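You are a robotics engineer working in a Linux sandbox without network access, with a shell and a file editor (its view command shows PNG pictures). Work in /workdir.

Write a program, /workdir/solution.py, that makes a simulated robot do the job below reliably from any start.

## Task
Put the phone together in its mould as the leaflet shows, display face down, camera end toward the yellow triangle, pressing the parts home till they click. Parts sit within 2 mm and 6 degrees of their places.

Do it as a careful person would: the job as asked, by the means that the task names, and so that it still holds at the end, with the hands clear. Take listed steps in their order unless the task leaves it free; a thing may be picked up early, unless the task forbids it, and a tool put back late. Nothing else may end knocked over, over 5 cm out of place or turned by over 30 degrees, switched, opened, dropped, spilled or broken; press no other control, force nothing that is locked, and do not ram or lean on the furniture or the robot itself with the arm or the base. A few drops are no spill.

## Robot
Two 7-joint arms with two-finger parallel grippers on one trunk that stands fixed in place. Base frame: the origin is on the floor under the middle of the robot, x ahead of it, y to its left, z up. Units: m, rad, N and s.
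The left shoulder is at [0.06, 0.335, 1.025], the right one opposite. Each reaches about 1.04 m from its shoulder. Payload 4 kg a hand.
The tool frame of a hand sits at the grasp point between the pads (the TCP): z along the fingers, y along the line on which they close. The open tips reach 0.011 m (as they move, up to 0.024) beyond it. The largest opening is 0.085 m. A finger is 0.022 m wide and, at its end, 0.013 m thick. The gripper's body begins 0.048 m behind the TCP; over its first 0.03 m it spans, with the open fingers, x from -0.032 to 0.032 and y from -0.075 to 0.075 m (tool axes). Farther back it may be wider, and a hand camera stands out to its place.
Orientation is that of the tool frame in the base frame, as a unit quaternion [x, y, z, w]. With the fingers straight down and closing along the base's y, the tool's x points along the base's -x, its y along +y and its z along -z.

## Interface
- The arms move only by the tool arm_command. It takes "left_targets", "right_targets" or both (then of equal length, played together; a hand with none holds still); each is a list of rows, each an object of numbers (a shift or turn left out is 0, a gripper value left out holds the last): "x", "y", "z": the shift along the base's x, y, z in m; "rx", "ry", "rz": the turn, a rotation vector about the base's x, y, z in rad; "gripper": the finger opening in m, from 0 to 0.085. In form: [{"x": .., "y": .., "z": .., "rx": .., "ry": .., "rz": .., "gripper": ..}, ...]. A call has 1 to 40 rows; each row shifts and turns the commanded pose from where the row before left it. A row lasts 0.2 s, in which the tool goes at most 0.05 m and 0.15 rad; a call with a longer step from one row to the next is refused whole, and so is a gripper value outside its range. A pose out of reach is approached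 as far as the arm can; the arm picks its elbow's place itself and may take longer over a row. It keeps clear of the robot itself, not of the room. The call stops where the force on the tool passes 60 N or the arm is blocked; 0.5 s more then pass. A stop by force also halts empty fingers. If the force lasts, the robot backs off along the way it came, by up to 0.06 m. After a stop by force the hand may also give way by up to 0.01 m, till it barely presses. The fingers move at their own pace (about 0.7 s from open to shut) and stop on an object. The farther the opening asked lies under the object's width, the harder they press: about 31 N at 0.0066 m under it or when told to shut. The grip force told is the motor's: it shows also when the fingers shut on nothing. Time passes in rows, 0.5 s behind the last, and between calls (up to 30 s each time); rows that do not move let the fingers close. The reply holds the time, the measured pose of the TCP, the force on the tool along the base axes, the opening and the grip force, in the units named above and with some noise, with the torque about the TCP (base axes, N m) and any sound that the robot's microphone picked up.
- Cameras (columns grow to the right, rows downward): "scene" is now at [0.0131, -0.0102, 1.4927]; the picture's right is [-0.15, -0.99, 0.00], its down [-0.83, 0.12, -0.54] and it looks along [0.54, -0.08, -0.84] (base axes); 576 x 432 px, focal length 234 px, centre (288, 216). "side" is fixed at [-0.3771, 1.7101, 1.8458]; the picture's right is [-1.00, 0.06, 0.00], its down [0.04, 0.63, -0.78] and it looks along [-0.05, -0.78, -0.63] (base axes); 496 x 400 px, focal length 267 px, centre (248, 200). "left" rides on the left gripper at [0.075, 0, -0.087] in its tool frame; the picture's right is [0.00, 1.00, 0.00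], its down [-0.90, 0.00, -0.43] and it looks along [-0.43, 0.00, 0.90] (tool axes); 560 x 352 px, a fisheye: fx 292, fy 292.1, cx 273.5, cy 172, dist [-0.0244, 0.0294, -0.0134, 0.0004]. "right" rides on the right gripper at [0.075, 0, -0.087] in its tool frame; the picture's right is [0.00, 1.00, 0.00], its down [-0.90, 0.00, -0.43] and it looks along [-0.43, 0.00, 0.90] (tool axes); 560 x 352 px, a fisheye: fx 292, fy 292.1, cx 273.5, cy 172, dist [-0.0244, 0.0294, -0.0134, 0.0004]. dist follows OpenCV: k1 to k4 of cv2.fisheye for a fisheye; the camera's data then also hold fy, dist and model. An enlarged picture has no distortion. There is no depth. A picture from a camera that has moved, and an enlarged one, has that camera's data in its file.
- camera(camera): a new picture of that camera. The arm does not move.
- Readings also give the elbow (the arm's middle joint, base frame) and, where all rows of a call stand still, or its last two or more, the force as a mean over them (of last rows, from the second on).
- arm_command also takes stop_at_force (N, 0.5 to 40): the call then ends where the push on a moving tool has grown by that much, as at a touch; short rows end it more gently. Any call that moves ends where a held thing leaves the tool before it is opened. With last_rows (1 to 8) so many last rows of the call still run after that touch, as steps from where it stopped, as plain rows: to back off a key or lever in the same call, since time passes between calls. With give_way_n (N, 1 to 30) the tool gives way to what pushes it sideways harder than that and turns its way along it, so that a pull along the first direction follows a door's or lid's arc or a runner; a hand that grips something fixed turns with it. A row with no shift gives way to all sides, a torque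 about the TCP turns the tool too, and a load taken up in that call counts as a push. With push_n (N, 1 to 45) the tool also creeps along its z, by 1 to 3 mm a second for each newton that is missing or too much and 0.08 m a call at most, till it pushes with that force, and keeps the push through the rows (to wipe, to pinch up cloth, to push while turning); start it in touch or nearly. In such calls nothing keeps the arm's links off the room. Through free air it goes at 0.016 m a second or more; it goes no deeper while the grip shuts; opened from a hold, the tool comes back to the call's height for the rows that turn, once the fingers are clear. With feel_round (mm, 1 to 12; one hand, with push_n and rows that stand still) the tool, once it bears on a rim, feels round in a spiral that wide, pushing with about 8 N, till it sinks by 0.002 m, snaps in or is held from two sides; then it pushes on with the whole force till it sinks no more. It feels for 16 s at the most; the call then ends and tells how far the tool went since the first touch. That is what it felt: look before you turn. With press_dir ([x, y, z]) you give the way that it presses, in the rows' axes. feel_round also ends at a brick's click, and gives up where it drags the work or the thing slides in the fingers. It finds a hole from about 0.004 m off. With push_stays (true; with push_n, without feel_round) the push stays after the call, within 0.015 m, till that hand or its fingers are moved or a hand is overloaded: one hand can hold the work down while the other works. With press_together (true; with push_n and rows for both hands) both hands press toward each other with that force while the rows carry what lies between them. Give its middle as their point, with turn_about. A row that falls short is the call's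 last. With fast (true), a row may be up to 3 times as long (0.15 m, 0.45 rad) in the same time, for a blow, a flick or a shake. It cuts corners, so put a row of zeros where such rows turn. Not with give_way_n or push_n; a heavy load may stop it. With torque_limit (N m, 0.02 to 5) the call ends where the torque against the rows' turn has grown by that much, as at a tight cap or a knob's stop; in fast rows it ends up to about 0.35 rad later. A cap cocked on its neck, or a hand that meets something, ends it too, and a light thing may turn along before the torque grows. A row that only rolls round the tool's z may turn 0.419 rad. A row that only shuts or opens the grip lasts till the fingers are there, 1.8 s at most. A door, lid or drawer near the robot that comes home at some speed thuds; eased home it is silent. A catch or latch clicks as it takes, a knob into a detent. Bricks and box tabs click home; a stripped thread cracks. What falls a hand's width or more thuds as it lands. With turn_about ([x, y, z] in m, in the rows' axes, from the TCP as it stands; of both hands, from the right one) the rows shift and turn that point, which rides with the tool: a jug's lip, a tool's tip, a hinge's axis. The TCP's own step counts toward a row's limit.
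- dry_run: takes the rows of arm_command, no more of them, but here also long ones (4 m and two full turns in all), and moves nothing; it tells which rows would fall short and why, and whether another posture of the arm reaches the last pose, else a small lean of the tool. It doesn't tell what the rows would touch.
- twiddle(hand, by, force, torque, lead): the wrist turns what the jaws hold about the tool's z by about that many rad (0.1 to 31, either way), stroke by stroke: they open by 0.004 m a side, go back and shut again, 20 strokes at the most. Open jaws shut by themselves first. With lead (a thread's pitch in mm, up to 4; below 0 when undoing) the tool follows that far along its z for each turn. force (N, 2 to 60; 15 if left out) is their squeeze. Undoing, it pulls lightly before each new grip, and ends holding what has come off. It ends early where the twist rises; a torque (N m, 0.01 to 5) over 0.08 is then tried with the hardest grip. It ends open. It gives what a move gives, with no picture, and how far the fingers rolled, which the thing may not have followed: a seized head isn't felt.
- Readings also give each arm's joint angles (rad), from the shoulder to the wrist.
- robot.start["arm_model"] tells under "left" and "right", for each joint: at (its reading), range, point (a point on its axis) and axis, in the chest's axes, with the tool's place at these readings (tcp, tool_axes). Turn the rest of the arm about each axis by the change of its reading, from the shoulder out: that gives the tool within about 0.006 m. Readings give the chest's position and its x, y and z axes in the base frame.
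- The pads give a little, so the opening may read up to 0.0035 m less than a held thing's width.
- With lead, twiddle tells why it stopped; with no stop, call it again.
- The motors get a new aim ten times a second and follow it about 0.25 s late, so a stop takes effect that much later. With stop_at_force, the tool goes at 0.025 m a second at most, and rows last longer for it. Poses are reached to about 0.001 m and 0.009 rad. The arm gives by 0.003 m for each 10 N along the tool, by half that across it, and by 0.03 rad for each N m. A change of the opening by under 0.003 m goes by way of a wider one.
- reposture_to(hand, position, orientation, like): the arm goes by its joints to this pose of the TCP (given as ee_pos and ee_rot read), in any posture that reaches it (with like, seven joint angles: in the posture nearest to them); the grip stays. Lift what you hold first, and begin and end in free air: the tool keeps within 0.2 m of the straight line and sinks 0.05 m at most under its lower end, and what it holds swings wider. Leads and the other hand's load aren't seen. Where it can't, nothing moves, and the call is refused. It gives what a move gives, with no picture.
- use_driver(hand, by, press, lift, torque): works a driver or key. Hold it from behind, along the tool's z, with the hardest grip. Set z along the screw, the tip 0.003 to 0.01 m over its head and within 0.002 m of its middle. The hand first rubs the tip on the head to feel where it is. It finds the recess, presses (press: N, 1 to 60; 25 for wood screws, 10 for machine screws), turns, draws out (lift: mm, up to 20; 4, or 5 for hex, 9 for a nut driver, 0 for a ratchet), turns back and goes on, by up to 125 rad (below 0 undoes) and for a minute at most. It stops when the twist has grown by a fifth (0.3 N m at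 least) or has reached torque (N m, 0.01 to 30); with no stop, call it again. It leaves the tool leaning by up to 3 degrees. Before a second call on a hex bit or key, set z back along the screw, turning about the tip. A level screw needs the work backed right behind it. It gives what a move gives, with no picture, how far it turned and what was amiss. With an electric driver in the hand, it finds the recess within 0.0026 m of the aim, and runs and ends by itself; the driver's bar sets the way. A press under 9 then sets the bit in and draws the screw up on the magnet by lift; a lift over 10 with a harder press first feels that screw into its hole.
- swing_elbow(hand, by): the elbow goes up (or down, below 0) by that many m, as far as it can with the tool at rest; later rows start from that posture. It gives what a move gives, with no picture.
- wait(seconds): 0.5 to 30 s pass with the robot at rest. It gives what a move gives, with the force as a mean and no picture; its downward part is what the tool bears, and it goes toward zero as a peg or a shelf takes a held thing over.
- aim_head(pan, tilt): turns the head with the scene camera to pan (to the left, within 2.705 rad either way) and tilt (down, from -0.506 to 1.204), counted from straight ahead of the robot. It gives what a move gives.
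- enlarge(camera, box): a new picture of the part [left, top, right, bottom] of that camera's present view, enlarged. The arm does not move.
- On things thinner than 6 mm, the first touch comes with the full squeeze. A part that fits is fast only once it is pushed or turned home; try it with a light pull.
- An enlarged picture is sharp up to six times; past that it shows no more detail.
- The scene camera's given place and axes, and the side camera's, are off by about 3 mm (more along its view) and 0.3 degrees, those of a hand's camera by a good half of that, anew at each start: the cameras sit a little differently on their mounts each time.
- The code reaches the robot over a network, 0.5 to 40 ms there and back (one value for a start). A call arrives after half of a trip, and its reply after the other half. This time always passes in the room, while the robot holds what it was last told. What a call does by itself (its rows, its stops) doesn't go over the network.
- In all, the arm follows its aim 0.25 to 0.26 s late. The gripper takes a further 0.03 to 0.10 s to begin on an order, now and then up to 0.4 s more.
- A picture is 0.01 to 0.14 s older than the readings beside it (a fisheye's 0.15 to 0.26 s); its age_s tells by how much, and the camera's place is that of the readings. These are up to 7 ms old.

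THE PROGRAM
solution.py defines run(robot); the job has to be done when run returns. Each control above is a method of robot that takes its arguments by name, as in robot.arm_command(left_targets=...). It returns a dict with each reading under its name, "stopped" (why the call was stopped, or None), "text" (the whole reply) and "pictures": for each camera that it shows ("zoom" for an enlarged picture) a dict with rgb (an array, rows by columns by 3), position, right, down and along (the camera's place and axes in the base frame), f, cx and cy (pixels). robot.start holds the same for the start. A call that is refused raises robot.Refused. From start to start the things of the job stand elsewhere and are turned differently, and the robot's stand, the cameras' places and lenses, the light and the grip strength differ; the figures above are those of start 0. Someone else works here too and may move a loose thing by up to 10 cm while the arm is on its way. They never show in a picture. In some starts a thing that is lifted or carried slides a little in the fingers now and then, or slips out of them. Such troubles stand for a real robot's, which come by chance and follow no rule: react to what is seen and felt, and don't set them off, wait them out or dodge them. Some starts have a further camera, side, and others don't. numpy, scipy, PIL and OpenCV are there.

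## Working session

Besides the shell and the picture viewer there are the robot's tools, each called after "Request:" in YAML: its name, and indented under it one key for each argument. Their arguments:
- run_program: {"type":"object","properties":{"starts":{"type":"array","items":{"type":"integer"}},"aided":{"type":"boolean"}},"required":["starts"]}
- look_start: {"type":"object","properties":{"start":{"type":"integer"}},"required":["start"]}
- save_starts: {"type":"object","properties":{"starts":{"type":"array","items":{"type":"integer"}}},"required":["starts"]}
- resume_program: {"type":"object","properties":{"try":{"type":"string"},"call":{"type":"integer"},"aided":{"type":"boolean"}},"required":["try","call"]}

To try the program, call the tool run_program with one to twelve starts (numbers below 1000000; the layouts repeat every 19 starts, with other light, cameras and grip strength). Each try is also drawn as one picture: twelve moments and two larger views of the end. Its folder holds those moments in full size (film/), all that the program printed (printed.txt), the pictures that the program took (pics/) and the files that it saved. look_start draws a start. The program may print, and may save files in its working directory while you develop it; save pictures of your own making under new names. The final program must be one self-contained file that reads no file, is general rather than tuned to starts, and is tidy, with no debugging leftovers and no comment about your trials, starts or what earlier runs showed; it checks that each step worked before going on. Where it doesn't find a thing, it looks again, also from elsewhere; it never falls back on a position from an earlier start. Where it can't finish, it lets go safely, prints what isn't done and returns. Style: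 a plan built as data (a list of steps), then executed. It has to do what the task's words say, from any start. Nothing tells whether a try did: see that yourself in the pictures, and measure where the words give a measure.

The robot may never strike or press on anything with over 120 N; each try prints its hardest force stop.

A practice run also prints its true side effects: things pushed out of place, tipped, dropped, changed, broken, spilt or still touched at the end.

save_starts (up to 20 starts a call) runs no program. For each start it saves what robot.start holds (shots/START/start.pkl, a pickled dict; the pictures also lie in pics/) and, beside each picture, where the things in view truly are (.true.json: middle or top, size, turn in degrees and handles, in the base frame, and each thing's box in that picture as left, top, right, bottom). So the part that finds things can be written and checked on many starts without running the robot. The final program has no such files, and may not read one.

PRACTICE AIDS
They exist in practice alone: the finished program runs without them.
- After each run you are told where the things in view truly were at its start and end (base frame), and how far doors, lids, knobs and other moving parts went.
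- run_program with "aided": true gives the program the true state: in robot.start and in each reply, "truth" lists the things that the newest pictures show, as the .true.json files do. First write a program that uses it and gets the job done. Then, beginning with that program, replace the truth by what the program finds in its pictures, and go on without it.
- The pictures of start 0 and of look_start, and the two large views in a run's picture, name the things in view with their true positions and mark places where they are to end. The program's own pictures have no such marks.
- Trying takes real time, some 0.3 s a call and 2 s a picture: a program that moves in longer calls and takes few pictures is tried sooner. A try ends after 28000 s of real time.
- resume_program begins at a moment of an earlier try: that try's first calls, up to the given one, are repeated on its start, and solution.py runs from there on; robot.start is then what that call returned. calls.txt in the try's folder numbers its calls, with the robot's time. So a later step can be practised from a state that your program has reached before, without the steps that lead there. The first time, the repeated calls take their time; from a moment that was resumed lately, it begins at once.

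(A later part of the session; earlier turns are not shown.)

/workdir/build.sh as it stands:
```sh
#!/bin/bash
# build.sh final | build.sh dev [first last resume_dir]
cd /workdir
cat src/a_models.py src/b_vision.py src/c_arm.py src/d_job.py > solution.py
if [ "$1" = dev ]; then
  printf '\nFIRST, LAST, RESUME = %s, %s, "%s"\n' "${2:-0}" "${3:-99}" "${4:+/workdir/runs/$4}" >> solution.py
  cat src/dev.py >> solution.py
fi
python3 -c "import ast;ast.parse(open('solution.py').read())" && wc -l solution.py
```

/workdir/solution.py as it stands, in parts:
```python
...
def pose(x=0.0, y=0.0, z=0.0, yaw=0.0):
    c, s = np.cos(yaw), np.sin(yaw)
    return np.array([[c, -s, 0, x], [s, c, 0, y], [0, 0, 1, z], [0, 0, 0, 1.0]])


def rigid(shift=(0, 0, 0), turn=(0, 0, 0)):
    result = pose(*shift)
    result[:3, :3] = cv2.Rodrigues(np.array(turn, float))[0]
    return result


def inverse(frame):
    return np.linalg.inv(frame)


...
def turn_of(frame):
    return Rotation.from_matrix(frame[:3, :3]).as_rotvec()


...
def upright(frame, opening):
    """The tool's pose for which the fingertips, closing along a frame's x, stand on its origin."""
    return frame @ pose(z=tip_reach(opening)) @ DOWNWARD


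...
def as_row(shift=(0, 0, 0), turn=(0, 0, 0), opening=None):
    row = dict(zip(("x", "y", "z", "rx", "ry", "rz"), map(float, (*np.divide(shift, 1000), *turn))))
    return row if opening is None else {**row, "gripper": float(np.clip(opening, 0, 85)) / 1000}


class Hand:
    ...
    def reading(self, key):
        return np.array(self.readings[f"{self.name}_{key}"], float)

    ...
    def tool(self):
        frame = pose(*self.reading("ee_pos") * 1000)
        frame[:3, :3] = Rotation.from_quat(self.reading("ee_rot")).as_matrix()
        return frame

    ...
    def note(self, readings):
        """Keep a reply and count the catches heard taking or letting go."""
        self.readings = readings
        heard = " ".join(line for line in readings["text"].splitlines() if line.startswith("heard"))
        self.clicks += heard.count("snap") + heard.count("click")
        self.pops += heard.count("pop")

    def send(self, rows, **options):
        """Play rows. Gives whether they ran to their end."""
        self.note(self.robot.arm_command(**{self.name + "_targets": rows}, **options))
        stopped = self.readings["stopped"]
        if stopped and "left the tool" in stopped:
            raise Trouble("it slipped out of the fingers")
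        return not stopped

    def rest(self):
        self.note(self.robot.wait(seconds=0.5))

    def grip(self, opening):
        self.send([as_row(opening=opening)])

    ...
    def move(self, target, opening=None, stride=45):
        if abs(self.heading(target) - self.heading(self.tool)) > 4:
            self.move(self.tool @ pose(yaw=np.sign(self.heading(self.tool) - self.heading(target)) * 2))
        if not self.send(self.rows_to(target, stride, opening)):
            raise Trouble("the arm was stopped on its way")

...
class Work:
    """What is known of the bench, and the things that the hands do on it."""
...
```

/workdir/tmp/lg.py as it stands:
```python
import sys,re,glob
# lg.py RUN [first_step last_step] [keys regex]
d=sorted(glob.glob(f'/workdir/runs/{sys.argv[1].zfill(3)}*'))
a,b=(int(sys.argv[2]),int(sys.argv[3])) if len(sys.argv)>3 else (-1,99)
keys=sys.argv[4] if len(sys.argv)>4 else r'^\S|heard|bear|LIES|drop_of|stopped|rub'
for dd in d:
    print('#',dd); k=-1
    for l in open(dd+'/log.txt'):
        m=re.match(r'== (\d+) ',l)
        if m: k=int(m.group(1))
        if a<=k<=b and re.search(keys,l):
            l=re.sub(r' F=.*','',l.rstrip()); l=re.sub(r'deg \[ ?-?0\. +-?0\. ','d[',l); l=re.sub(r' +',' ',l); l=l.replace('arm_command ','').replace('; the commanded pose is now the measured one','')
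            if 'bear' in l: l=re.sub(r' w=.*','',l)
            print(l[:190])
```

```bash
cd /workdir && for f in e2 e3 e4 e5; do echo "#### $f"; cat tmp/$f.py | head -40; done; for r in 012 013 014 015 018 019 020; do echo "## $r"; head -c 1500 runs/${r}_start0/printed.txt; done
```

```text
#### e2

def probe(w, tag, frame, top, opening=0, along='x'):
    h = w.hand; t = w.fingers_at(Press(along, 0, 0), frame, top, opening)
    h.travel(raised(t, 5), w.level, opening); h.grip(opening); Hand._settle(h, raised(t, 2.0), 0.5, 0.02, force=2.5)
    line, rest, out = h.tool, h.load(), []
    for i in range(22):
        s, r = h.miss(line); f = h.load((*0.7 * s[:2], -0.7), 0.5 * r) - rest
        if f > 1.3: out.append((f, h.tool[2, 3]))
        if f > 7: break
    out = np.array(out); k = np.polyfit(out[:, 0], out[:, 1], 1) if len(out) > 1 else [0, np.nan]
    print(f'P {h.name} {tag:18s} w={h.opening:.1f} tcp@4N {np.polyval(k,4):.2f} slope {k[0]:.3f} tip {np.polyval(k,4)-tip_reach(h.opening):.2f} model {frame[2,3]+top:.2f} tilt {turn_of(inverse(t)@h.tool)[:2]*1000}')
    h.move(raised(h.tool, 8), stride=4)
AT = {'display': (437.9,173.8), 'middle frame': (439.2,83.6), 'main board': (548,175.2), 'board cover': (549,85), 'battery': (622,176), 'link cable': (623,86),
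      'earpiece': (421,-223), 'selfie camera': (469,-222), 'vibration motor': (517,-221), 'back': (463,-132), 'charging board': (583,-116), 'main camera': (584,-174),
      'wide camera': (585,-232), 'loudspeaker': (647,-115), 'port cover': (648,-173), 'lens cover': (649,-231)}
def part(n, x=0, y=0): return pose(*AT[n], 753, np.radians(-89)) @ pose(x, y)
def _run(robot):
    w = Work(robot); w.prepare(); L, R = w.hands
    probe(w, 'bed', w.mould, 0); probe(w, 'bed', w.mould, 0, 10); probe(w, 'bed', w.mould, 0, 21, 'y')
    for n in ('earpiece', 'selfie camera', 'vibration motor', 'main camera', 'wide camera', 'loudspeaker', 'port cover', 'lens cover', 'back'):
        probe(w, n, part(n), height_of(SHAPES[n]))
    w.use(L)
    for o in (0, 10): probe(w, 'bed', w.mould, 0, o)
    for o in (0, 21, 44, 54, 60): probe(w, 'bed y', w.mould, 0, o, 'y')
    probe(w, 'display', part('display', 3, 0), 2); probe(w, 'frame floor', part('middle frame', 0, -5), 1)
    for n in ('board cover', 'battery', 'link cable'): probe(w, n, part(n), height_of(SHAPES[n]))
    for d in (0.6, 1.2, 1.8, 2.4, 3.5):
        t = w.fingers_at(Press('x', 0, 0), w.mould, -d, 40); L.travel(raised(t, 6), w.level, 45); L._settle(t, 0.2, 0.01); z0 = L.tool[2, 3] - tip_reach(40)
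        L.grip(37.5); L.load(); print(f'P bed grip depth {w.mould[2,3]-z0:.2f} -> {w.mould[2,3]-L.tips[2]:.2f} w={L.opening:.1f} gf={L.reading("finger_force")} F={L.reading("ft_force")}'); L.grip(45)
    L.park()
#### e3

def curve(w, tag, x, y, top, fmax, along='y'):
    h = w.hand; t = w.fingers_at(Press(along, x, y), w.mould, top, 0)
    h.travel(raised(t, 6), w.level, 0); h.grip(0); Hand._settle(h, raised(t, 2.6), 0.4, 0.02, force=2.5)
    line, rest, out = h.tool, h.load(), []
    for i in range(45):
        s, r = h.miss(line); n = h.snaps; f = h.load((*0.7 * s[:2], -0.5 if len(out) < 12 else -1.5), 0.5 * r) - rest
        out.append(f"{h.tips[2]-757.85:.1f}/{f:.0f}" + ('SNAP' if h.snaps > n else ''))
        if f > fmax: break
    print(f'P {tag}', ' '.join(out[:16])); print('P     ', ' '.join(out[16:]))
    h.move(raised(h.tool, 22), stride=4)
def sixdof(w, tag):
    h, sh, V = w.hand, SHAPES['middle frame'], []
    for heading, lean in ((0, 0.75), (1, 0.7), (1.9, 0.7)):
        h.travel(aimed(w.mould[:3, 3], yaw_of(w.mould) + heading * h.side * np.pi / 2, lean, 180), w.level + 10, 85)
        V.append(h.look(carry(w.mould, bounds(sh) * 1.1)))
    f = w.mould @ pose(z=2.6)
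    for _ in range(2): F = refine(V, sh, f, (1, 1, 1, 1, 1, 1), moved(SHAPES['mould'], 0, 0, -2)); f = F.pose
    d = inverse(w.mould) @ f; print('P', tag, d[:3, 3], np.degrees(turn_of(d)), F.support, [(t['name'], t['foot_top_z'], t['tilt']) for t in DEV['truth'] if t['name'] in ('middle frame', 'cleaned display')])
def _run(robot):
    w = Work(robot); w.prepare(); L, R = w.hands
    sixdof(w, 'after snap')
    curve(w, 'centre', 0, -7, 3, 8); curve(w, 'near', 0, -29, 3, 8); curve(w, 'far', 0, 37, 3, 8)
    sixdof(w, 'after light')
    curve(w, 'far', 0, 37, 3, 30); curve(w, 'rim far', 0, 60, 5, 25);  curve(w, 'rim near', 0, -60, 5, 25)
    sixdof(w, 'after hard')
    L.park()
#### e4
TAIL=1
def _run(robot):
    w = Work(robot); h = w.hands[0]; rng=np.random.default_rng(0)
    h.move(upright(pose(520, 30, 800, -np.pi/2), 0), 20); h.send([as_row()]*4)
    for i in range(24):
        s=rng.uniform(-.5,.5,3); rock=0.012*h.tool[:3,0]; D=[]
        h.send([as_row(s+(0,0,1.6),rock),as_row((0,0,-1.6),-rock)]); p=h.tool[:3,3]
        def d():
            nonlocal p
            q=h.tool[:3,3]; D.append(np.round(q-p,1)); p=q
        h.readings=robot.wait(seconds=0.5); d()
        if i%2: h.send([as_row()]); d(); h.grip(14 if i%2 else 20); d()
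        else: h.grip(20); d(); h.send([as_row()]); d()
        print(' ',i%2,*D)
    print('done')
#### e5
TAIL=30
def _run(robot):
    w = Work(robot); w.prepare(); h = w.hand = w.hands[0]; step = PLAN[0]; sh = SHAPES['display']
    def rep(t): print(t, h.readings['time_s'], h.opening, h.reading('finger_force'), h.reading('ft_force'), h.tips, [l for l in h.readings['text'].split('\n') if l.startswith(('heard','stop'))])
    h.rest(); rep('start'); home = h.tool
    frame = w.mould @ pose(-189.7, -66.84, 25.79, np.radians(0.56)); held = inverse(h.tool) @ frame
    tgt = raised(w.mould, 25.79) @ inverse(held)
    for k in range(3):
        h.move(tgt, stride=25); rep('carried')
        for i in range(2): h.rest(); rep('rest')
        h.send([as_row()]); rep('zero')
        h.move(home, stride=25); rep('back')
## 012
P after snap [ 0.18 -0.16  3.27] [ 0.15 -0.05  0.03] 0.6921463972550514 [('cleaned display', [0.758, 0.76], 0), ('middle frame', [0.76, 0.764], 0)]
P centre 5.7/-0 4.7/1 4.6/0 3.7/1 3.7/1 3.7/-1 3.6/3 3.5/4 3.5/5 3.5/5 3.4/6 3.5/6 3.4/10
P      
P near 4.9/1 4.8/0 4.7/3 4.5/2 4.2/5 4.2/5 4.0/6 4.0/7 4.0/6 3.9/8
P      
P far 4.6/0 4.6/1 3.8/1 3.6/2 3.6/2 3.5/5 3.5/4 3.5/6 3.5/7 3.4/8 3.4/8 3.4/8 3.3/10
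P      
P after light [0.05 0.37 3.27] [0.08 0.09 0.06] 0.5731428571428572 [('cleaned display', [0.758, 0.76], 0), ('middle frame', [0.76, 0.764], 0)]
P far 5.5/-1 4.5/1 4.6/0 3.7/0 3.5/2 3.2/3 3.2/2 3.2/4 3.4/4 3.4/4 3.4/7 3.4/6 3.2/9 3.2/11 3.1/11 3.2/15
P      3.1/18 3.1/20 3.1/21 3.0/22 3.0/24 3.0/26 3.0/30
P rim far 7.2/-1 6.2/-0 5.7/1 5.5/2 5.4/2 5.4/2 5.4/2 5.3/3 5.3/4 5.3/4 5.3/5 5.2/7 5.2/8 5.2/11 5.2/11 5.2/14
P      5.1/17 5.1/18 5.1/20 5.1/23 5.0/27
P rim near 7.6/-0 7.6/-1 6.6/-1 5.9/-1 5.8/-0 5.4/1 5.3/2 5.3/2 5.5/4 5.5/3 5.4/6 5.3/6 5.2/9 5.3/12 5.3/14 5.2/17
P      5.1/21 5.1/22 5.1/24 5.0/26
P after hard [0.14 0.22 3.21] [ 0.18 -0.04  0.04] 0.6567536454336147 [('cleaned display', [0.758, 0.76], 0), ('middle frame', [0.76, 0.764], 0)]
## 013
done
## 014
done
## 015
done
## 018
lifted t 162.9 [-0.08 -0.06 -0.6 ] [ 0.23 -0.25  0.24] 0.81 60.0 18.2
carried t 165.8 [-0.09 -0.03 -0.54] [ 0.14 -0.75  0.12] 0.78 60.0 18.0
carried t 168.6 [-0.09 -0.18 -0.34] [ 0.04 -0.21  0.09] 0.84 60.0 17.8
carried t 171.2 [-0.12 -0.19 -0.37] [ 0.06 -0.13  0.07] 0.89 60.0 18.0
back t 174.5 [-0.08 -0.02 -0.64] [ 0.2  -0.46  0.21] 0.81 60.0 18.1
carried t 177.1 [-0.09 -0.02 -0.63] [ 0.23 -0.88  0.13] 0.78 60.0 18.0
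carried t 179.8 [-0.09 -0.08 -0.44] [ 0.05 -0.68  0.12] 0.78 60.0 18.1
carried t 182.6 [-0.11 -0.06 -0.52] [ 0.09 -0.51  0.1 ] 0.83 60.0 18.0
back t 185.5 [-0.08 -0.06 -0.62] [ 0.2  -0.59  0.2 ] 0.82 60.0 18.0
## 019
lifted t 162.8 [-0.08 -0.07 -0.51] [ 0.24 -0.25  0.24] 0.82 60.0 18.2
carried t 166.3 [-0.1  -0.04 -0.61] [ 0.29 -0.61  0.17] 0.79 60.0 18.2
back t 169.6 [-0.08 -0.09 -0.53] [ 0.23 -0.69  0.19] 0.88 60.0 18.0
carried t 172.9 [-0.11 -0.04 -0.53] [ 0.19 -0.58  0.13] 0.79 60.0 18.0
back t 175.9 [-0.09 -0.11 -0.46] [ 0.13 -0.48  0.17] 0.88 60.0 18.1
carried t 179.1 [-0.13 -0.08 -0.38] [ 0.03 -0.47  0.07] 0.82 60.0 17.7
back t 182.2 [-0.08 -0.1  -0.5 ] [ 0.21 -0.49  0.17] 0.87 60.0 18.3
## 020
done
```

```bash
cd /workdir && python3 tmp/lg.py 24 0 13 'LIES|^== [0-9]' | head -60;  python3 tmp/lg.py 26 0 11 'LIES|^== [0-9]' | head -50
```

```text
# /workdir/runs/024_start0
== 0 display (call 89)
 [153] examine(5): LIES [-0.22 0.35 -0.01] deg [-0.17 -0.01 0.03]
== 1 middle frame (call 153)
 [186] examine(4): LIES [0.21 1.63 0.03] deg [ 0.23 -0.02 0.49]
 [210] examine(5): LIES [0.45 0.54 0.03] deg [ 0.2 -0.01 0.12]
== 2 selfie camera (call 210)
 [248] examine(3): LIES [-0.19 0.24 0. ] deg [ 0.36 -0.06 1.35]
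 [271] examine(4): LIES [ 0.17 -0.22 0. ] deg [ 0.41 -0.04 1.61]
== 3 earpiece (call 271)
 [310] examine(3): LIES [-0.22 0.06 0. ] deg [-0.01 -0.37 -0.55]
 [333] examine(4): LIES [-0.2 -0.36 0. ] deg [-0.03 -0.41 -0.42]
== 4 main board (call 333)
 [392] examine(4): LIES [-0.12 0.6 0. ] deg [0.17 0.03 0.88]
 [421] examine(5): LIES [ 0.05 0.15 -0. ] deg [-0.01 -0.05 0.85]
== 5 wide camera (call 421)
 [469] examine(3): LIES [0.16 0.62 0. ] deg [ 0.59 -0.09 0.98]
 [498] examine(4): LIES [ 0.02 -0.08 0. ] deg [ 0.33 -0.04 0.11]
== 6 main camera (call 498)
 [573] examine(3): LIES [0.83 0.03 0. ] deg [-0.02 -0.19 -0.15]
 [597] examine(4): LIES [-0.01 -0.07 0. ] deg [-0.02 0.12 -0.41]
== 7 board cover (call 597)
 [649] examine(3): LIES [-1.23 0.12 0. ] deg [0.11 0.13 5.08]
 [674] examine(4): LIES [-0.17 0.09 0. ] deg [ 0.07 -0.04 4.98]
== 8 vibration motor (call 674)
 [721] examine(3): LIES [-0.21 -0.03 -0. ] deg [-0.24 0.02 -0.01]
 [743] examine(4): LIES [-0.41 -0.58 -0. ] deg [-0.01 -0.02 -0.09]
== 9 charging board (call 743)
 [805] examine(3): LIES [-0.16 1.5 -0. ] deg [ 0.08 0.39 -0.92]
 [827] examine(4): LIES [-0.67 1.06 -0. ] deg [-0.51 -0.07 0.07]
== 10 loudspeaker (call 827)
 [869] examine(3): LIES [ 1.55 -0.08 0. ] deg [0.02 0.2 0.24]
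 [893] examine(4): LIES [ 2.96 -0.19 0. ] deg [-0.08 0.19 0.82]
== 11 port cover (call 893)
 [980] examine(3): LIES [0.69 0.44 0. ] deg [-0.03 -0.55 4.96]
 [1008] examine(3): LIES [0.79 0.36 0. ] deg [-0.02 -0.54 4.53]
== 12 battery (call 1008)
 [1045] examine(3): LIES [-0.63 1.98 -0. ] deg [-0.18 0.01 -0.15]
 [1066] examine(3): LIES [1.79 2.54 0. ] deg [-0.05 0.04 -0.74]
== 13 link cable (call 1066)
# /workdir/runs/026_start0
== 0 display (call 89)
 [125] examine(5): LIES [-0.16 0.36 -0.01] deg [-0.05 -0.01 -0.16]
 [139] examine(4): LIES [-0.13 0.76 -0.01] deg [-0.09 -0.01 -0.18]
== 1 middle frame (call 139)
 [182] examine(4): LIES [ 0.14 -0.04 1.23] deg [ 0.19 -0.01 -0.06]
 [199] examine(4): LIES [ 0.2 -0.2 0.03] deg [ 0.19 -0.01 -0.04]
== 2 selfie camera (call 199)
 [240] examine(3): LIES [ 0.04 -0.07 0. ] deg [ 0.38 -0.05 0.15]
 [257] examine(3): LIES [ 0.34 -0.3 0. ] deg [ 0.45 -0.07 0.33]
== 3 earpiece (call 257)
 [288] examine(3): LIES [-0.38 0.27 0. ] deg [-0.03 -0.52 0.15]
 [303] examine(3): LIES [ 0.15 -0.42 0. ] deg [-0.03 -0.41 -0.01]
== 4 main board (call 303)
 [366] examine(4): LIES [-0.15 0.03 1.2 ] deg [ 0.06 -0.05 0.38]
 [382] examine(4): LIES [ 0.01 0.18 -0. ] deg [ 0.01 -0.05 0.2 ]
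== 5 wide camera (call 382)
 [418] examine(3): LIES [ 0.34 -0.02 1.2 ] deg [ 0.37 -0.04 0.68]
 [433] examine(3): LIES [0.06 0.14 0. ] deg [ 0.33 -0. -2.31]
== 6 main camera (call 433)
 [483] examine(3): LIES [-0.33 0.01 1.2 ] deg [-0.04 0.16 0.64]
 [498] examine(3): LIES [ 0.01 -0.08 0. ] deg [-0.05 0.19 0.31]
== 7 board cover (call 498)
 [537] examine(3): LIES [-0.14 -0.03 1.2 ] deg [ 0.05 -0.16 0.02]
 [554] examine(3): LIES [-0.22 0.23 0. ] deg [-0. -0.16 0.18]
== 8 vibration motor (call 554)
 [593] examine(3): LIES [ 0.35 -0.94 1.2 ] deg [-0.11 -0. -0.16]
 [608] examine(3): LIES [ 0.39 -0.35 -0. ] deg [-0.04 0.04 -0.02]
== 9 charging board (call 608)
 [648] examine(3): LIES [-0.36 -0.13 1.2 ] deg [ 0.32 -0.11 -0.24]
 [664] examine(3): LIES [ 0. -0.1 0. ] deg [ 0.28 0.03 -0.29]
== 10 loudspeaker (call 664)
 [698] examine(3): LIES [0.48 0.14 1.2 ] deg [-0.05 0.18 0.49]
 [712] examine(3): LIES [ 0.3 -0.15 0. ] deg [-0.04 0.24 0.35]
== 11 port cover (call 712)
```

```bash
cd /workdir && for r in 013 014 015; do echo "## $r"; sed -n '/^def _run/,$p' runs/${r}_start0/solution.py | tail -14; grep -v '^  \[' runs/${r}_start0/log.txt | head -45 | cut -c1-170; done
```

```text
## 013
def _run(robot):
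    w = Work(robot); h = w.hands[0]
    h.move(upright(pose(520, 30, 800, -np.pi/2), 0))
    def rep(tag):
        print(' ', tag, np.round(h.tool[:3,3]-p0,1), np.round(turn_of(h.tool@inverse(T0))*1000,0), np.round((h.reading('joint angles')-q0)*1000).astype(int))
    T0=h.tool; p0=T0[:3,3].copy(); q0=h.reading('joint angles')
    for i in range(14): h.send([as_row((0,0,-0.25))]); rep(f'z {-0.25*(i+1)}')
    for i in range(14): h.send([as_row((0,0,0.25))]); rep(f'z {-3.5+0.25*(i+1)}')
    for i in range(12): h.send([as_row((0,0.25,0))]); rep(f'y {0.25*(i+1)}')
    for i in range(12): h.send([as_row((0,-0.25,0))]); rep(f'y {3-0.25*(i+1)}')
    for i in range(3): h.send([as_row()]*5); rep('still')
    for i in range(12): h.send([as_row((0,0.25,6)),as_row(),as_row((0,0,-3)),as_row((0,0,-3))]); rep(f'hop y {0.25*(i+1)}')
    for i in range(12): h.send([as_row((0.25,0,0)),as_row((4,4,4),(0.02,0.02,0.03)),as_row(),as_row((-4,-4,-4),(-0.02,-0.02,-0.03))]); rep(f'hop3 x {0.25*(i+1)}')
    print('done')
  z -0.25 [0.5 0.9 0.6] [-4. -2.  0.] [-4 -2 -1  3  0 -4  1]
  z -0.5 [0.4 0.8 0.8] [-4. -2.  0.] [-4 -2 -1  3  0 -4  1]
  z -0.75 [0.4 0.8 0.7] [-4. -2.  0.] [-4 -2 -1  3  0 -4  1]
  z -1.0 [ 0.6  1.1 -0.4] [-4. -2.  0.] [-4  0 -1  3  0 -5  1]
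  z -1.25 [ 0.6  1.  -0.3] [-4. -2.  0.] [-4  0 -1  3  0 -5  1]
  z -1.5 [ 0.2 -0.2 -1.6] [-4. -2.  0.] [ 0  2  0  3  2 -7  0]
  z -1.75 [ 0.3 -0.1 -1.5] [-4. -2.  0.] [-2  2 -1  3  2 -7  0]
  z -2.0 [ 0.3 -0.1 -1.5] [-4. -2.  0.] [-2  2 -1  3  2 -7  0]
  z -2.25 [ 0.3 -0.1 -1.5] [-4. -2.  0.] [-2  2 -1  3  2 -7  0]
  z -2.5 [ 0.6  0.8 -2.2] [-4. -2.  0.] [ -4   2   0   5   2 -11   0]
  z -2.75 [ 0.1 -0.1 -2.5] [-4. -2.  0.] [ 0  4  0  3  2 -9 -2]
  z -3.0 [ 0.1  0.1 -2.6] [-4. -2.  0.] [-2  4  0  3  2 -9 -2]
  z -3.25 [ 0.3  1.2 -2.4] [-4. -2.  0.] [ -4   2   0   7   2 -11   0]
  z -3.5 [ 0.3  1.  -2.3] [-4. -2.  0.] [ -4   2   0   5   2 -11   0]
  z -3.25 [ 0.3  1.1 -2.4] [-4. -2.  0.] [ -4   2   0   5   2 -11   0]
  z -3.0 [ 0.3  1.  -2.4] [-4. -2.  0.] [ -4   2   0   5   2 -11   0]
  z -2.75 [ 0.2 -0.2 -1.6] [-4. -2.  0.] [-2  2 -1  3  2 -7  0]
  z -2.5 [ 0.3  0.  -1.6] [-4. -2.  0.] [-2  2 -1  3  2 -7  0]
  z -2.25 [ 0.3  0.  -1.6] [-4. -2.  0.] [-2  2 -1  3  2 -7  0]
  z -2.0 [ 0.3  0.  -1.6] [-4. -2.  0.] [-2  2 -1  3  2 -7  0]
  z -1.75 [ 0.3  0.  -1.6] [-4. -2.  0.] [-2  2 -1  3  2 -7  0]
  z -1.5 [ 0.6  1.1 -1.6] [-4. -2.  0.] [-4  2 -1  5  2 -7  0]
  z -1.25 [ 0.6  1.  -1.4] [-4. -2.  0.] [-4  0 -1  5  2 -7  0]
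  z -1.0 [ 0.6  1.1 -0.3] [-4. -2.  0.] [-4  0 -1  3  2 -5  1]
  z -0.75 [ 0.6  1.2 -0.4] [-4. -2.  0.] [-4  0 -1  3  2 -5  1]
  z -0.5 [ 0.1 -0.1 -0.3] [-4. -2.  0.] [-2  0 -1  1  2 -4  0]
  z -0.25 [ 0.2  0.  -0.5] [-4. -2.  0.] [-2  0 -1  1  2 -4  0]
  z 0.0 [ 0.2  0.  -0.4] [-4. -2.  0.] [-2  0 -1  1  2 -4  0]
  y 0.25 [ 0.2  0.  -0.4] [-4. -2.  0.] [-2  0 -1  1  2 -4  0]
  y 0.5 [ 0.5  1.  -0.2] [-4. -2.  0.] [-4  0 -1  3  2 -5  1]
  y 0.75 [ 0.5  0.8 -0.1] [-4. -2.  0.] [-4  0 -1  3  2 -5  0]
  y 1.0 [ 0.5  0.8 -0.2] [-4. -2.  0.] [-4  0 -1  3  2 -5  0]
  y 1.25 [ 0.4  0.8 -0.2] [-4. -2.  0.] [-4  0 -1  3  2 -5  0]
  y 1.5 [ 0.8  2.  -0.2] [-4. -2.  0.] [-6 -2 -3  5  2 -5  1]
  y 1.75 [ 0.8  1.9 -0.1] [-4. -2.  0.] [-6 -2 -3  5  2 -5  1]
  y 2.0 [ 0.7  1.9 -0.2] [-4. -2.  0.] [-6 -2 -3  5  2 -5  1]
  y 2.25 [ 0.7  1.9 -0.2] [-4. -2.  0.] [-6 -2 -3  5  2 -5  1]
  y 2.5 [ 0.7  1.9 -0.1] [-4. -2.  0.] [-6 -2 -3  5  2 -5  1]
  y 2.75 [ 0.6  3.  -0.5] [-4. -2.  0.] [-9 -2 -3  7  2 -7  3]
  y 3.0 [ 0.6  2.9 -0.3] [-4. -2.  0.] [-7 -2 -3  7  2 -7  3]
  y 2.75 [ 0.6  2.9 -0.4] [-4. -2.  0.] [-7 -2 -3  7  2 -7  3]
  y 2.5 [-0.4  3.2 -0.1] [-4. -2.  0.] [-7 -3 -3 12  2 -9  1]
  y 2.25 [-0.4  2.  -0.2] [-4. -2.  0.] [-6 -3 -3  8  2 -7  0]
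  y 2.0 [-0.5  2.1 -0.4] [-4. -2.  0.] [-6 -3 -3  8  2 -7  0]
  y 1.75 [ 0.5  1.8 -0.2] [-4. -2.  0.] [-6 -2 -3  5  2 -5  1]
## 014
def _run(robot):
    w = Work(robot); h = w.hands[0]
    h.move(upright(pose(520, 30, 800, -np.pi/2), 0)); h.send([as_row()]*4)
    J = jac(h); print(J); print(np.linalg.svd(J)[2][-1], h.reading('joint angles'))
    def rep(tag):
        print(' ', tag, np.round(h.tool[:3,3]-p0,1), np.round(turn_of(h.tool@inverse(T0))*1000,0), np.round(np.degrees(h.reading('joint angles')-q0)*10).astype(int))
    T0=h.tool; p0=T0[:3,3].copy(); q0=h.reading('joint angles')
    for i in range(50): d=J[:,3]*0.0004; h.send([as_row(d[:3],d[3:])]); rep(f'j4 {0.4*(i+1):.1f}')
    for i in range(20): d=-J[:,3]*0.0004; h.send([as_row(d[:3],d[3:])]); rep(f'j4 {20-0.4*(i+1):.1f}')
    print('done')
[[-300.15 -188.62  259.2  -432.55  192.86 -202.66    0.  ]
 [-460.06   67.58  446.18  224.49  167.33  233.92    0.01]
 [  -0.   -534.3  -103.06 -241.42   -0.15   -0.21   -0.  ]
 [   0.      0.34    0.7     0.57    0.54    0.76    0.  ]
 [   0.      0.94   -0.25    0.77   -0.62    0.65   -0.  ]
 [  -1.      0.      0.67   -0.3    -0.56    0.     -1.  ]]
[ 0.32 -0.13  0.62  0.02 -0.56 -0.13  0.41] [ 0.34  0.83 -0.42  1.42  0.38  0.97  2.29]
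  j4 0.4 [0.1 0.1 0.1] [0. 0. 0.] [0 0 0 0 0 0 0]
  j4 0.8 [0.1 1.  0.2] [0. 0. 0.] [-1  0  0  1  0 -1  1]
  j4 1.2 [0.1 0.9 0.3] [0. 0. 0.] [-1  0  0  1  0  0  1]
  j4 1.6 [0.1 0.9 0.2] [0. 0. 0.] [-1  0  0  1  0  0  1]
  j4 2.0 [-0.9  1.2 -0.9] [0. 0. 0.] [-1  0  0  3  1 -3  0]
  j4 2.4 [-0.8  1.1 -0.7] [0. 0. 0.] [-1  0  0  3  1 -3  0]
  j4 2.8 [-0.8  1.1 -0.8] [0. 0. 0.] [-1  0  0  3  1 -3  0]
  j4 3.2 [-0.8  1.1 -0.8] [0. 0. 0.] [-1  0  0  3  1 -3  0]
  j4 3.6 [-1.9  1.  -0.6] [0. 0. 0.] [-1 -1  0  6  1 -4 -1]
  j4 4.0 [-1.8  1.  -0.5] [0. 0. 0.] [-1 -1  0  5  1 -4 -1]
  j4 4.4 [-1.8  1.  -0.6] [0. 0. 0.] [-1 -1  0  5  1 -4 -1]
  j4 4.8 [-2.4  2.1 -0.6] [0. 0. 0.] [-1 -3  0  8  1 -6 -2]
  j4 5.2 [-2.5  1.7 -0.9] [0. 0. 0.] [-1 -2  0  8  1 -5 -2]
  j4 5.6 [-2.7  3.1 -1.1] [0. 0. 0.] [-2 -2  0  9  1 -6 -1]
  j4 6.0 [-3.3  1.6 -1.2] [ 0.  6. -2.] [-2  0 -1  5 -1 -2  0]
  j4 6.4 [-2.9  2.5 -0.9] [0. 8. 0.] [-3  0 -2  4 -1  0  1]
  j4 6.8 [-3.4  1.4 -0.7] [0. 6. 0.] [-2  0 -2  3 -1  1  1]
  j4 7.2 [-3.   2.6 -2.1] [2. 8. 0.] [-3  1 -2  4 -1 -1  1]
  j4 7.6 [-3.   2.4 -2. ] [2. 8. 0.] [-3  1 -2  4 -1 -1  1]
  j4 8.0 [-3.   2.4 -1.9] [0. 8. 0.] [-3  1 -2  4 -1 -1  1]
  j4 8.4 [-4.1  2.8 -1.7] [2. 8. 0.] [-3  0 -2  7 -1 -2  0]
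  j4 8.8 [-4.   2.8 -1.7] [0. 8. 0.] [-3  0 -2  6 -1 -2  0]
  j4 9.2 [-4.   2.8 -1.7] [2. 8. 0.] [-3  0 -2  6 -1 -2  0]
  j4 9.6 [-5.   2.8 -2.1] [2. 8. 0.] [-3 -1 -2  9 -1 -3 -1]
  j4 10.0 [-4.8  2.9 -2.7] [2. 8. 0.] [-3  0 -2  9  0 -4 -1]
  j4 10.4 [-4.9  2.9 -2.7] [2. 8. 0.] [-3  0 -2  9  0 -4 -1]
  j4 10.8 [-4.8  2.9 -2.7] [2. 8. 0.] [-3  0 -2  9  0 -4 -1]
  j4 11.2 [-4.8  2.9 -2.7] [2. 8. 0.] [-3  0 -2  9  0 -4 -1]
  j4 11.6 [-6.   2.7 -3. ] [2. 8. 0.] [-2 -1 -2 11  0 -5 -2]
  j4 12.0 [-5.6  2.7 -3.1] [2. 8. 0.] [-3 -1 -2 11  0 -5 -1]
  j4 12.4 [-6.5  3.9 -3.2] [2. 8. 0.] [-4 -2 -2 14  0 -7 -2]
  j4 12.8 [-6.4  3.4 -3.2] [2. 8. 0.] [-3 -1 -2 13  0 -7 -2]
  j4 13.2 [-6.4  3.4 -3.2] [2. 8. 0.] [-3 -1 -2 13  0 -7 -2]
  j4 13.6 [-6.4  3.4 -3.2] [2. 8. 0.] [-3 -2 -2 13  0 -7 -2]
  j4 14.0 [-7.   3.7 -2.9] [ 8. 12. -6.] [-2  0 -2 10  1 -1  0]
  j4 14.4 [-6.9  3.8 -2.7] [ 8. 12. -6.] [-2 -1 -2 10  1 -1  0]
  j4 14.8 [-7.1  4.1 -4.2] [ 8. 12. -6.] [-2  0 -2 10  1 -2  0]
  j4 15.2 [-7.   4.1 -4.1] [ 8. 12. -6.] [-2  0 -2 10  1 -2  0]
## 015
    def series(tag, rows, n, **o):
        E=[]; t0=h.readings['time_s']
        for i in range(n):
            h.send([as_row(r) for r in rows], **o); cmd[:]+=np.sum(rows,0); E.append(h.tool[:3,3]-p0-cmd)
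        E=np.array(E); print(' ',tag,'std',E.std(0),'dstd',np.diff(E,axis=0).std(0),'t',(h.readings['time_s']-t0)/n)
        for r in E.T: print('    ',np.round(r,1))
    series('2/2',[(0.13,0.17,2),(0,0,-2)],16)
    series('1.2',[(-0.13,-0.17,1.2),(0,0,-1.2)],16)
    series('4/2/2',[(0.13,0.17,4),(0,0,-2),(0,0,-2)],16)
    series('2/2 saf',[(-0.13,-0.17,2),(0,0,-2)],16,stop_at_force=6)
    series('small saf',[(0.13,0.17,-0.1)],16,stop_at_force=6)
    series('small giveway',[(-0.13,-0.17,0.1)],16,give_way_n=30)
    series('2/2 giveway',[(0.13,0.17,2),(0,0,-2)],16,give_way_n=30)
    print('done')
  2/2 std [0.48 0.36 0.33] dstd [0.59 0.3  0.44] t 0.925
     [ 0.1 -0.2  0.6  0.4  0.1  0.   0.2 -0.6 -0.9 -1.  -0.2 -0.4 -0.7  0.5 -0.8 -0.4]
     [0.5 0.6 0.5 0.3 0.1 0.4 0.8 1.  0.9 0.7 1.2 1.1 1.2 1.5 0.8 0.6]
     [-0.2 -0.5  0.   0.  -0.5 -0.5 -0.7 -0.4 -0.5 -0.4 -0.5 -0.4 -0.2 -1.  -1.3 -0.1]
  1.2 std [0.44 0.47 0.28] dstd [0.64 0.62 0.47] t 0.925
     [-0.3  0.6 -0.6 -0.4 -0.1 -1.1 -0.8 -0.6 -0.4 -0.6 -0.3 -0.6 -0.7  0.2 -0.6  0.4]
     [ 0.7  0.8  0.1  0.3  1.7  0.8  1.   1.1  0.2  0.5  0.5 -0.3  0.2  0.6  0.8  1. ]
     [-0.4 -0.4 -1.3 -0.3 -0.4 -0.9 -0.5 -0.7 -0.2 -0.9 -0.8 -0.5 -0.4 -0.6 -0.3 -0.3]
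  4/2/2 std [0.3  0.3  0.51] dstd [0.34 0.52 0.78] t 1.125
     [ 0.4 -0.2 -0.1 -0.  -0.6  0.1 -0.1 -0.2 -0.4 -0.4 -0.6 -0.1 -0.1 -0.1 -0.7 -0.8]
     [0.8 0.8 0.5 1.4 0.  0.5 0.4 0.8 0.6 0.5 0.4 1.  0.5 0.8 0.8 0.4]
     [-0.5 -0.3 -0.6  0.  -1.6 -0.9 -0.8 -1.1 -1.1 -0.2 -0.2 -0.9  0.  -0.4 -1.3  0.3]
  2/2 saf std [0.32 0.48 0.32] dstd [0.32 0.74 0.51] t 0.9250000000000003
     [-0.8 -1.1 -0.5 -1.1 -0.4 -0.2 -0.2 -0.2 -0.5 -0.6 -0.8 -0.5 -0.3 -0.2 -0.1  0. ]
     [ 0.7 -0.3  1.3  0.6  1.7  1.6  0.5  1.1  0.2  0.5  0.6  0.7  0.7  0.8  0.8  0.7]
     [-0.3 -1.  -0.5 -0.3 -0.4 -0.2 -0.9 -0.1 -0.5  0.5 -0.3 -0.3 -0.2 -0.5 -0.3 -0.3]
  small saf std [0.43 0.34 0.54] dstd [0.45 0.41 0.45] t 0.7374999999999998
     [-0.5  0.1 -0.2 -0.2 -0.6 -0.6 -0.7 -0.8 -1.  -1.1 -1.2 -1.4  0.1 -0.2 -0.3 -0.5]
     [ 0.2  0.4 -0.   1.1  0.8  0.7  0.4  0.3  1.1  0.8  0.7  0.6  1.1  1.1  0.9  0.8]
     [-1.1 -0.7 -0.4 -1.2 -1.2 -1.  -0.9 -0.9 -0.7 -0.5 -0.4 -0.3  0.8 -0.1  0.1  0.2]
  small giveway std [0.28 0.33 0.25] dstd [0.26 0.43 0.27] t 0.7249999999999996
     [-0.3 -0.2 -0.1 -1.  -0.7 -0.6 -0.5 -0.6 -0.5 -0.6 -0.4 -0.2 -0.1 -0.2 -0.   0.1]
     [0.9 1.1 1.3 0.5 0.7 0.9 1.1 1.1 0.4 0.6 0.7 0.9 1.1 0.1 0.4 0.6]
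     [ 0.1  0.  -0.1 -0.3 -0.2 -0.4 -0.5  0.3  0.5 -0.   0.  -0.1 -0.2 -0.1 -0.3 -0.3]
  2/2 giveway std [0.31 0.26 0.25] dstd [0.44 0.25 0.31] t 0.9187500000000002
     [-0.1 -0.4 -0.7  0.1 -0.  -0.3 -0.3 -0.8  0.  -0.3 -0.4 -0.6 -0.8 -1.  -0.2 -0.5]
     [0.5 0.6 0.4 0.3 0.5 0.2 0.2 0.7 0.4 0.4 0.9 1.1 0.8 0.7 0.8 0.8]
     [ 0.1  0.3  0.  -0.3  0.2  0.6  0.2 -0.1  0.   0.5  0.4  0.1 -0.1  0.2  0.3  0.6]
done
```

```bash
cd /workdir && grep -v '^  \[' runs/013_start0/log.txt | sed -n 48,85p | cut -c1-120; for r in 020 021 022 023; do echo "## $r"; sed -n '/^def _run/,$p' runs/${r}_start0/solution.py | tail -3 | cut -c1-150; done; grep -l 'i%2' runs/*/solution.py
```

```text
  y 1.0 [0.1 0.9 0.4] [-4. -2.  0.] [-4 -2 -3  5  2 -5  0]
  y 0.75 [-0.1  0.8  0. ] [-4. -2.  0.] [-4 -2 -3  5  2 -5  0]
  y 0.5 [-0.1  0.9  0.1] [-4. -2.  0.] [-4 -2 -3  5  2 -5  0]
  y 0.25 [-0.1 -0.3  0. ] [-4. -2.  0.] [-2  0 -3  3  2 -4 -2]
  y 0.0 [ 0.  -0.2  0. ] [-4. -2.  0.] [-2  0 -3  3  2 -4 -2]
  still [ 0.  -0.3  0. ] [-4. -2.  0.] [-2  0 -3  3  2 -4 -2]
  still [ 0.  -0.3  0.1] [-4. -2.  0.] [-2  0 -3  3  2 -4 -2]
  still [ 0.  -0.3  0. ] [-4. -2.  0.] [-2  0 -3  3  2 -4 -2]
  hop y 0.25 [-0.1 -0.2 -0.8] [-4. -2.  0.] [-2  0 -3  3  3 -5 -2]
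  hop y 0.5 [-0.1  0.2 -0.1] [-4. -2.  0.] [-4  0 -5  3  3 -4 -2]
  hop y 0.75 [-0.2  0.3  0.5] [-4. -2.  0.] [-6 -2 -7  3  3 -2 -2]
  hop y 1.0 [0.3 0.6 0.8] [-4. -2.  0.] [-6  0 -8  1  5  0 -2]
  hop y 1.25 [0.2 0.8 0.1] [-4. -2.  0.] [-7  0 -8  3  7 -4 -4]
  hop y 1.5 [0.4 1.3 0.5] [-4. -2.  0.] [  3  -5  13   3 -12  -5  10]
  hop y 1.75 [0.1 1.6 0. ] [-4. -2.  0.] [  1  -3  11   7 -10  -9  10]
  hop y 2.0 [ 0.1  0.7 -0.2] [-4. -2.  0.] [ 3 -3  9  5 -9 -7  8]
  hop y 2.25 [-0.1  1.7  0.3] [-4. -2.  0.] [ 0 -5  7  7 -9 -7  8]
  hop y 2.5 [0.3 2.8 0.6] [-4. -2.  0.] [-2 -5  7  8 -7 -9  8]
  hop y 2.75 [-0.1  3.   0.4] [-4. -2.  0.] [-4 -5  6  8 -7 -7  8]
  hop y 3.0 [-0.1  3.5  1. ] [-4. -2.  0.] [-6 -7  4 10 -5 -7  7]
  hop3 x 0.25 [0.1 3.5 1.5] [-2. -2.  2.] [-6 -7  4  7 -5 -4  7]
  hop3 x 0.5 [0.  2.7 0.4] [-6.  2.  0.] [-7 -3  0  5 -5 -4  7]
  hop3 x 0.75 [0.1 3.2 0.1] [-6.  2.  0.] [-9 -3 -1  7 -5 -4  7]
  hop3 x 1.0 [0.3 1.7 0.5] [-6.  4.  0.] [-7  0 -1  1 -5  0  7]
  hop3 x 1.25 [0.7 3.  0.8] [-8.  2. -2.] [-13  -3  -5   5  -3  -4  10]
  hop3 x 1.5 [1.1 2.6 1.5] [-2.  2. -2.] [-7  0 -3 -4 -2  7  8]
  hop3 x 1.75 [1.6 3.2 1.3] [-6. -0.  2.] [-11  -2  -5   1   0  -2   5]
  hop3 x 2.0 [1.3 2.7 1.1] [-6. -0.  2.] [-11  -2  -7   3   0  -2   5]
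  hop3 x 2.25 [1.6 1.9 0.6] [0. 2. 0.] [-6  4 -5 -7  2  9  3]
  hop3 x 2.5 [1.9 2.  1.4] [-6. -2.  4.] [-11  -2  -7   0   2  -2   1]
  hop3 x 2.75 [2.4 2.7 0.4] [-8. -2.  2.] [ -2  -5  14   3 -17  -9  19]
  hop3 x 3.0 [2.9 3.2 0. ] [-4. -4. -2.] [  0  -3  14   3 -14  -9  19]
done
## 020
        else: h.grip(20); d(); h.send([as_row()]); d()
        print(' ',i%2,*D)
    print('done')
## 021
## 022
        for i in range(2): h.rest(); rep('rest')
        h.send([as_row()]); rep('zero')
        h.move(home, stride=25); rep('back')
## 023
        for i in range(2): h.rest(); rep('rest')
        h.send([as_row()]); rep('zero')
        h.move(home, stride=25); rep('back')
runs/020_start0/solution.py
```

```bash
cd /workdir && grep -v '^  \[' runs/020_start0/log.txt | cut -c1-140
```

```text
  0 [0.1 0.1 0.2] [-0.1  0.   0. ] [ 0.   0.  -0.1]
  1 [ 0.2  0.2 -0.1] [0.  0.  0.1] [ 0.  -0.1  0. ]
  0 [ 0.  -0.1 -0.1] [0.  0.1 0.1] [ 0.  -0.1  0. ]
  1 [ 0.   0.  -0.1] [ 0.  -0.1  0.1] [0. 0. 0.]
  0 [-0.2  0.  -0.5] [0.  0.  0.1] [0. 0. 0.]
  1 [0. 0. 0.] [0. 0. 0.] [0.4 0.9 0.2]
  0 [0.  0.1 0.1] [ 0.  -0.1  0.1] [0. 0. 0.]
  1 [0.2 0.  0.4] [ 0.   0.  -0.1] [0. 0. 0.]
  0 [-0.1  0.1 -0.1] [0. 0. 0.] [0. 0. 0.]
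  1 [0.  0.  0.3] [ 0.   0.  -0.1] [0. 0. 0.]
  0 [ 0.  -0.1  0.1] [0. 0. 0.] [0. 0. 0.]
  1 [-0.1  0.  -0.1] [0.1 0.  0. ] [0.  0.  0.1]
  0 [0.  0.1 0.1] [0.1 0.  0. ] [0. 0. 0.]
  1 [-0.1  0.  -0.2] [0.1 0.  0.1] [ 0.  -0.1  0. ]
  0 [-0.1  0.   0. ] [0. 0. 0.] [0. 0. 0.]
  1 [-0.1  0.1 -0.1] [0. 0. 0.] [0.1 0.  0. ]
  0 [0. 0. 0.] [0. 0. 0.] [0. 0. 0.]
  1 [ 0.   0.  -0.1] [0. 0. 0.] [0.  0.2 0.1]
  0 [0. 0. 0.] [ 0.  -0.1  0. ] [0. 0. 0.]
  1 [-0.1  0.1 -0.2] [0.1 0.  0. ] [0.  0.  0.1]
  0 [-0.1  0.  -0.1] [0.  0.  0.1] [ 0.   0.  -0.1]
  1 [0. 0. 0.] [0. 0. 0.] [0. 0. 0.]
  0 [-0.1  0.1 -0.2] [ 0.1 -0.1  0. ] [0. 0. 0.]
  1 [0. 0. 0.] [0. 0. 0.] [ 0.  -0.1  0. ]
done
```

```bash
cd /workdir && cat > tmp/e7.py <<'E'
TAIL=60
def _run(robot):
    w = Work(robot); h = w.hands[0]; rng=np.random.default_rng(0)
    base = upright(pose(520, 30, 800, -np.pi/2), 0)
    h.move(base, 20); h.send([as_row()]*4)
    for i in range(24):
        T = pose(*rng.uniform(-1,1,3)*(1 if i<12 else 4)) @ base @ rigid(turn=rng.uniform(-.01,.01,3)); t0=h.readings['time_s']; r0=time.time()
        try: h.note(robot.reposture_to(hand=h.name, position=(T[:3,3]/1000).tolist(), orientation=Rotation.from_matrix(T[:3,:3]).as_quat().tolist(), like=h.reading('joint angles').tolist()))
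        except robot.Refused as e: print('refused', e); continue
        D=[np.round(h.tool[:3,3]-T[:3,3],1), np.round(turn_of(h.tool@inverse(T))*1000), round(h.readings['time_s']-t0,1), round(time.time()-r0,1)]; p=h.tool[:3,3]
        def d():
            nonlocal p
            q=h.tool[:3,3]; D.append(np.round(q-p,1)); p=q
        h.rest(); d(); h.grip(14 if i%2 else 20); d()
        print(i,*D)
E
./build.sh dev 0 99 && cat tmp/e7.py >> solution.py
```

```text
1223 solution.py
```

Request:
run_program:
  starts: [0]

```text
start 0: the program ran to its end; ended at 70 s after 74 calls; force stops 0; side effects: none; picture: runs/029_start0/film.png
truly, at the start (base frame, m): cleaned display middle [0.438, 0.174, 0.754], turned -89.0 degrees; earpiece middle [0.421, -0.223, 0.755], turned -89.0 degrees; selfie camera middle [0.469, -0.222, 0.755], turned -89.0 degrees; vibration motor middle [0.517, -0.221, 0.755], turned -89.0 degrees; middle frame middle [0.439, 0.084, 0.755], turned -89.0 degrees; main board middle [0.548, 0.175, 0.754], turned -89.0 degrees; board cover middle [0.549, 0.085, 0.754], turned -89.0 degrees; small battery middle [0.622, 0.176, 0.755], turned -89.0 degrees; link cable middle [0.623, 0.086, 0.755], turned -89.0 degrees; phone back middle [0.463, -0.132, 0.756], turned -89.0 degrees; charging board middle [0.583, -0.116, 0.755], turned -89.0 degrees; main camera middle [0.584, -0.174, 0.755], turned -89.0 degrees; wide camera middle [0.585, -0.232, 0.755], turned -89.0 degrees; loudspeaker middle [0.647, -0.115, 0.755], turned -89.0 degrees; port cover middle [0.648, -0.173, 0.755], turned -89.0 degrees; lens cover middle [0.649, -0.231, 0.754], turned -89.0 degrees
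truly, at the end (base frame, m): cleaned display middle [0.438, 0.174, 0.754], turned -89.0 degrees; earpiece middle [0.421, -0.223, 0.755], turned -89.0 degrees; selfie camera middle [0.469, -0.222, 0.755], turned -89.0 degrees; vibration motor middle [0.517, -0.221, 0.755], turned -89.0 degrees; middle frame middle [0.439, 0.084, 0.755], turned -89.0 degrees; main board middle [0.548, 0.175, 0.754], turned -89.0 degrees; board cover middle [0.549, 0.085, 0.754], turned -89.0 degrees; small battery middle [0.622, 0.176, 0.755], turned -89.0 degrees; link cable middle [0.623, 0.086, 0.755], turned -89.0 degrees; phone back middle [0.463, -0.132, 0.756], turned -89.0 degrees; charging board middle [0.583, -0.116, 0.755], turned -89.0 degrees; main camera middle [0.584, -0.174, 0.755], turned -89.0 degrees; wide camera middle [0.585, -0.232, 0.755], turned -89.0 degrees; loudspeaker middle [0.647, -0.115, 0.755], turned -89.0 degrees; port cover middle [0.648, -0.173, 0.755], turned -89.0 degrees; lens cover middle [0.649, -0.231, 0.754], turned -89.0 degrees
0 [-0.3 -0.1 -0.3] [ 0. -0.  0.] 0.8 0.7 [0.2 0.  0.3] [0. 0. 0.]
1 [0.4 0.2 0.4] [1. 2. 0.] 0.8 0.7 [-0.4 -0.5 -0.4] [0. 0. 0.]
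2 [-0.7 -0.1 -0.1] [ 2.  1. -3.] 0.7 0.8 [ 0.2  0.1 -0.2] [0.  0.  0.1]
3 [-0.2  0.7 -0. ] [ 0.  5. -1.] 0.7 0.9 [ 0.  -0.2  0.2] [0. 0. 0.]
4 [ 0.2 -0.6  0.4] [-2. -4. -1.] 0.8 2.0 [-0.1  0.  -0.2] [0. 0. 0.]
5 [-0.1  0.2 -0.1] [ 0. -1.  2.] 0.8 1.1 [0.  0.1 0.2] [0.  0.  0.1]
6 [ 0.3 -0.5 -0.3] [-7. -3.  2.] 0.8 0.8 [-0.1  0.1  0. ] [-0.2  0.4  0.1]
7 [ 0.2  0.5 -0.7] [ 4.  3. -2.] 0.9 0.6 [-0.3 -0.6  0.7] [0. 0. 0.]
8 [0.  0.  0.2] [ 1. -2. -3.] 0.8 0.5 [ 0.1  0.1 -0.1] [0.  0.  0.1]
9 [ 0.6 -0.5  1. ] [-0.  1. -1.] 0.8 1.2 [-0.6 -0.3 -0.7] [0. 0. 0.]
10 [-0.   0.5  0.1] [-2.  2. -1.] 0.8 1.2 [ 0.  -0.2  0. ] [0. 0. 0.]
11 [-0.4  0.3 -0.5] [ 0.  1. -1.] 0.8 1.0 [0.3 0.2 0.4] [ 0.  -0.1  0. ]
12 [-0.3 -0.3 -0.4] [-1. -0.  2.] 0.7 0.7 [ 0.1 -0.1  0.1] [0. 0. 0.]
13 [ 0.  -0.1  0.4] [-0.  1. -2.] 0.8 1.0 [ 0.1  0.3 -0.1] [0. 0. 0.]
14 [-0.1  0.5  0.2] [1. 2. 5.] 0.8 0.8 [ 0.  -0.3  0.1] [0. 0. 0.]
15 [-0.  -0.  -0.3] [ 1. -2.  3.] 0.8 0.6 [0.  0.  0.2] [0. 0. 0.]
16 [0.1 0.4 0. ] [-2. -2. -3.] 0.8 0.7 [ 0.1  0.  -0.3] [0. 0. 0.]
17 [ 0.2 -0.5  0.3] [ 1. -1.  1.] 0.7 0.6 [-0.1  0.2 -0.2] [0.  0.  0.1]
18 [-0.4 -0.5 -0.6] [1. 2. 0.] 0.8 0.6 [0.2 0.1 0.1] [-0.1  0.   0. ]
19 [ 0.1 -0.6 -0.1] [1. 1. 1.] 0.8 0.6 [-0.1  0.2 -0.1] [0.  0.  0.1]
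20 [-0.1  0.3 -0. ] [1. 3. 5.] 0.8 0.6 [ 0.  -0.1  0.3] [ 0.   0.1 -0.1]
21 [ 0.2 -0.3 -0.6] [-4. -2.  3.] 0.8 0.8 [0.1 0.1 0.5] [ 0.  -0.1  0.1]
22 [ 0.2 -0.1 -0.2] [0. 2. 5.] 0.8 0.5 [ 0.  -0.1  0.2] [ 0.   0.  -0.1]
23 [0.1 0.1 0.4] [ 4.  1. -5.] 0.8 0.7 [-0.1  0.1 -0.4] [0.  0.  0.1]
```

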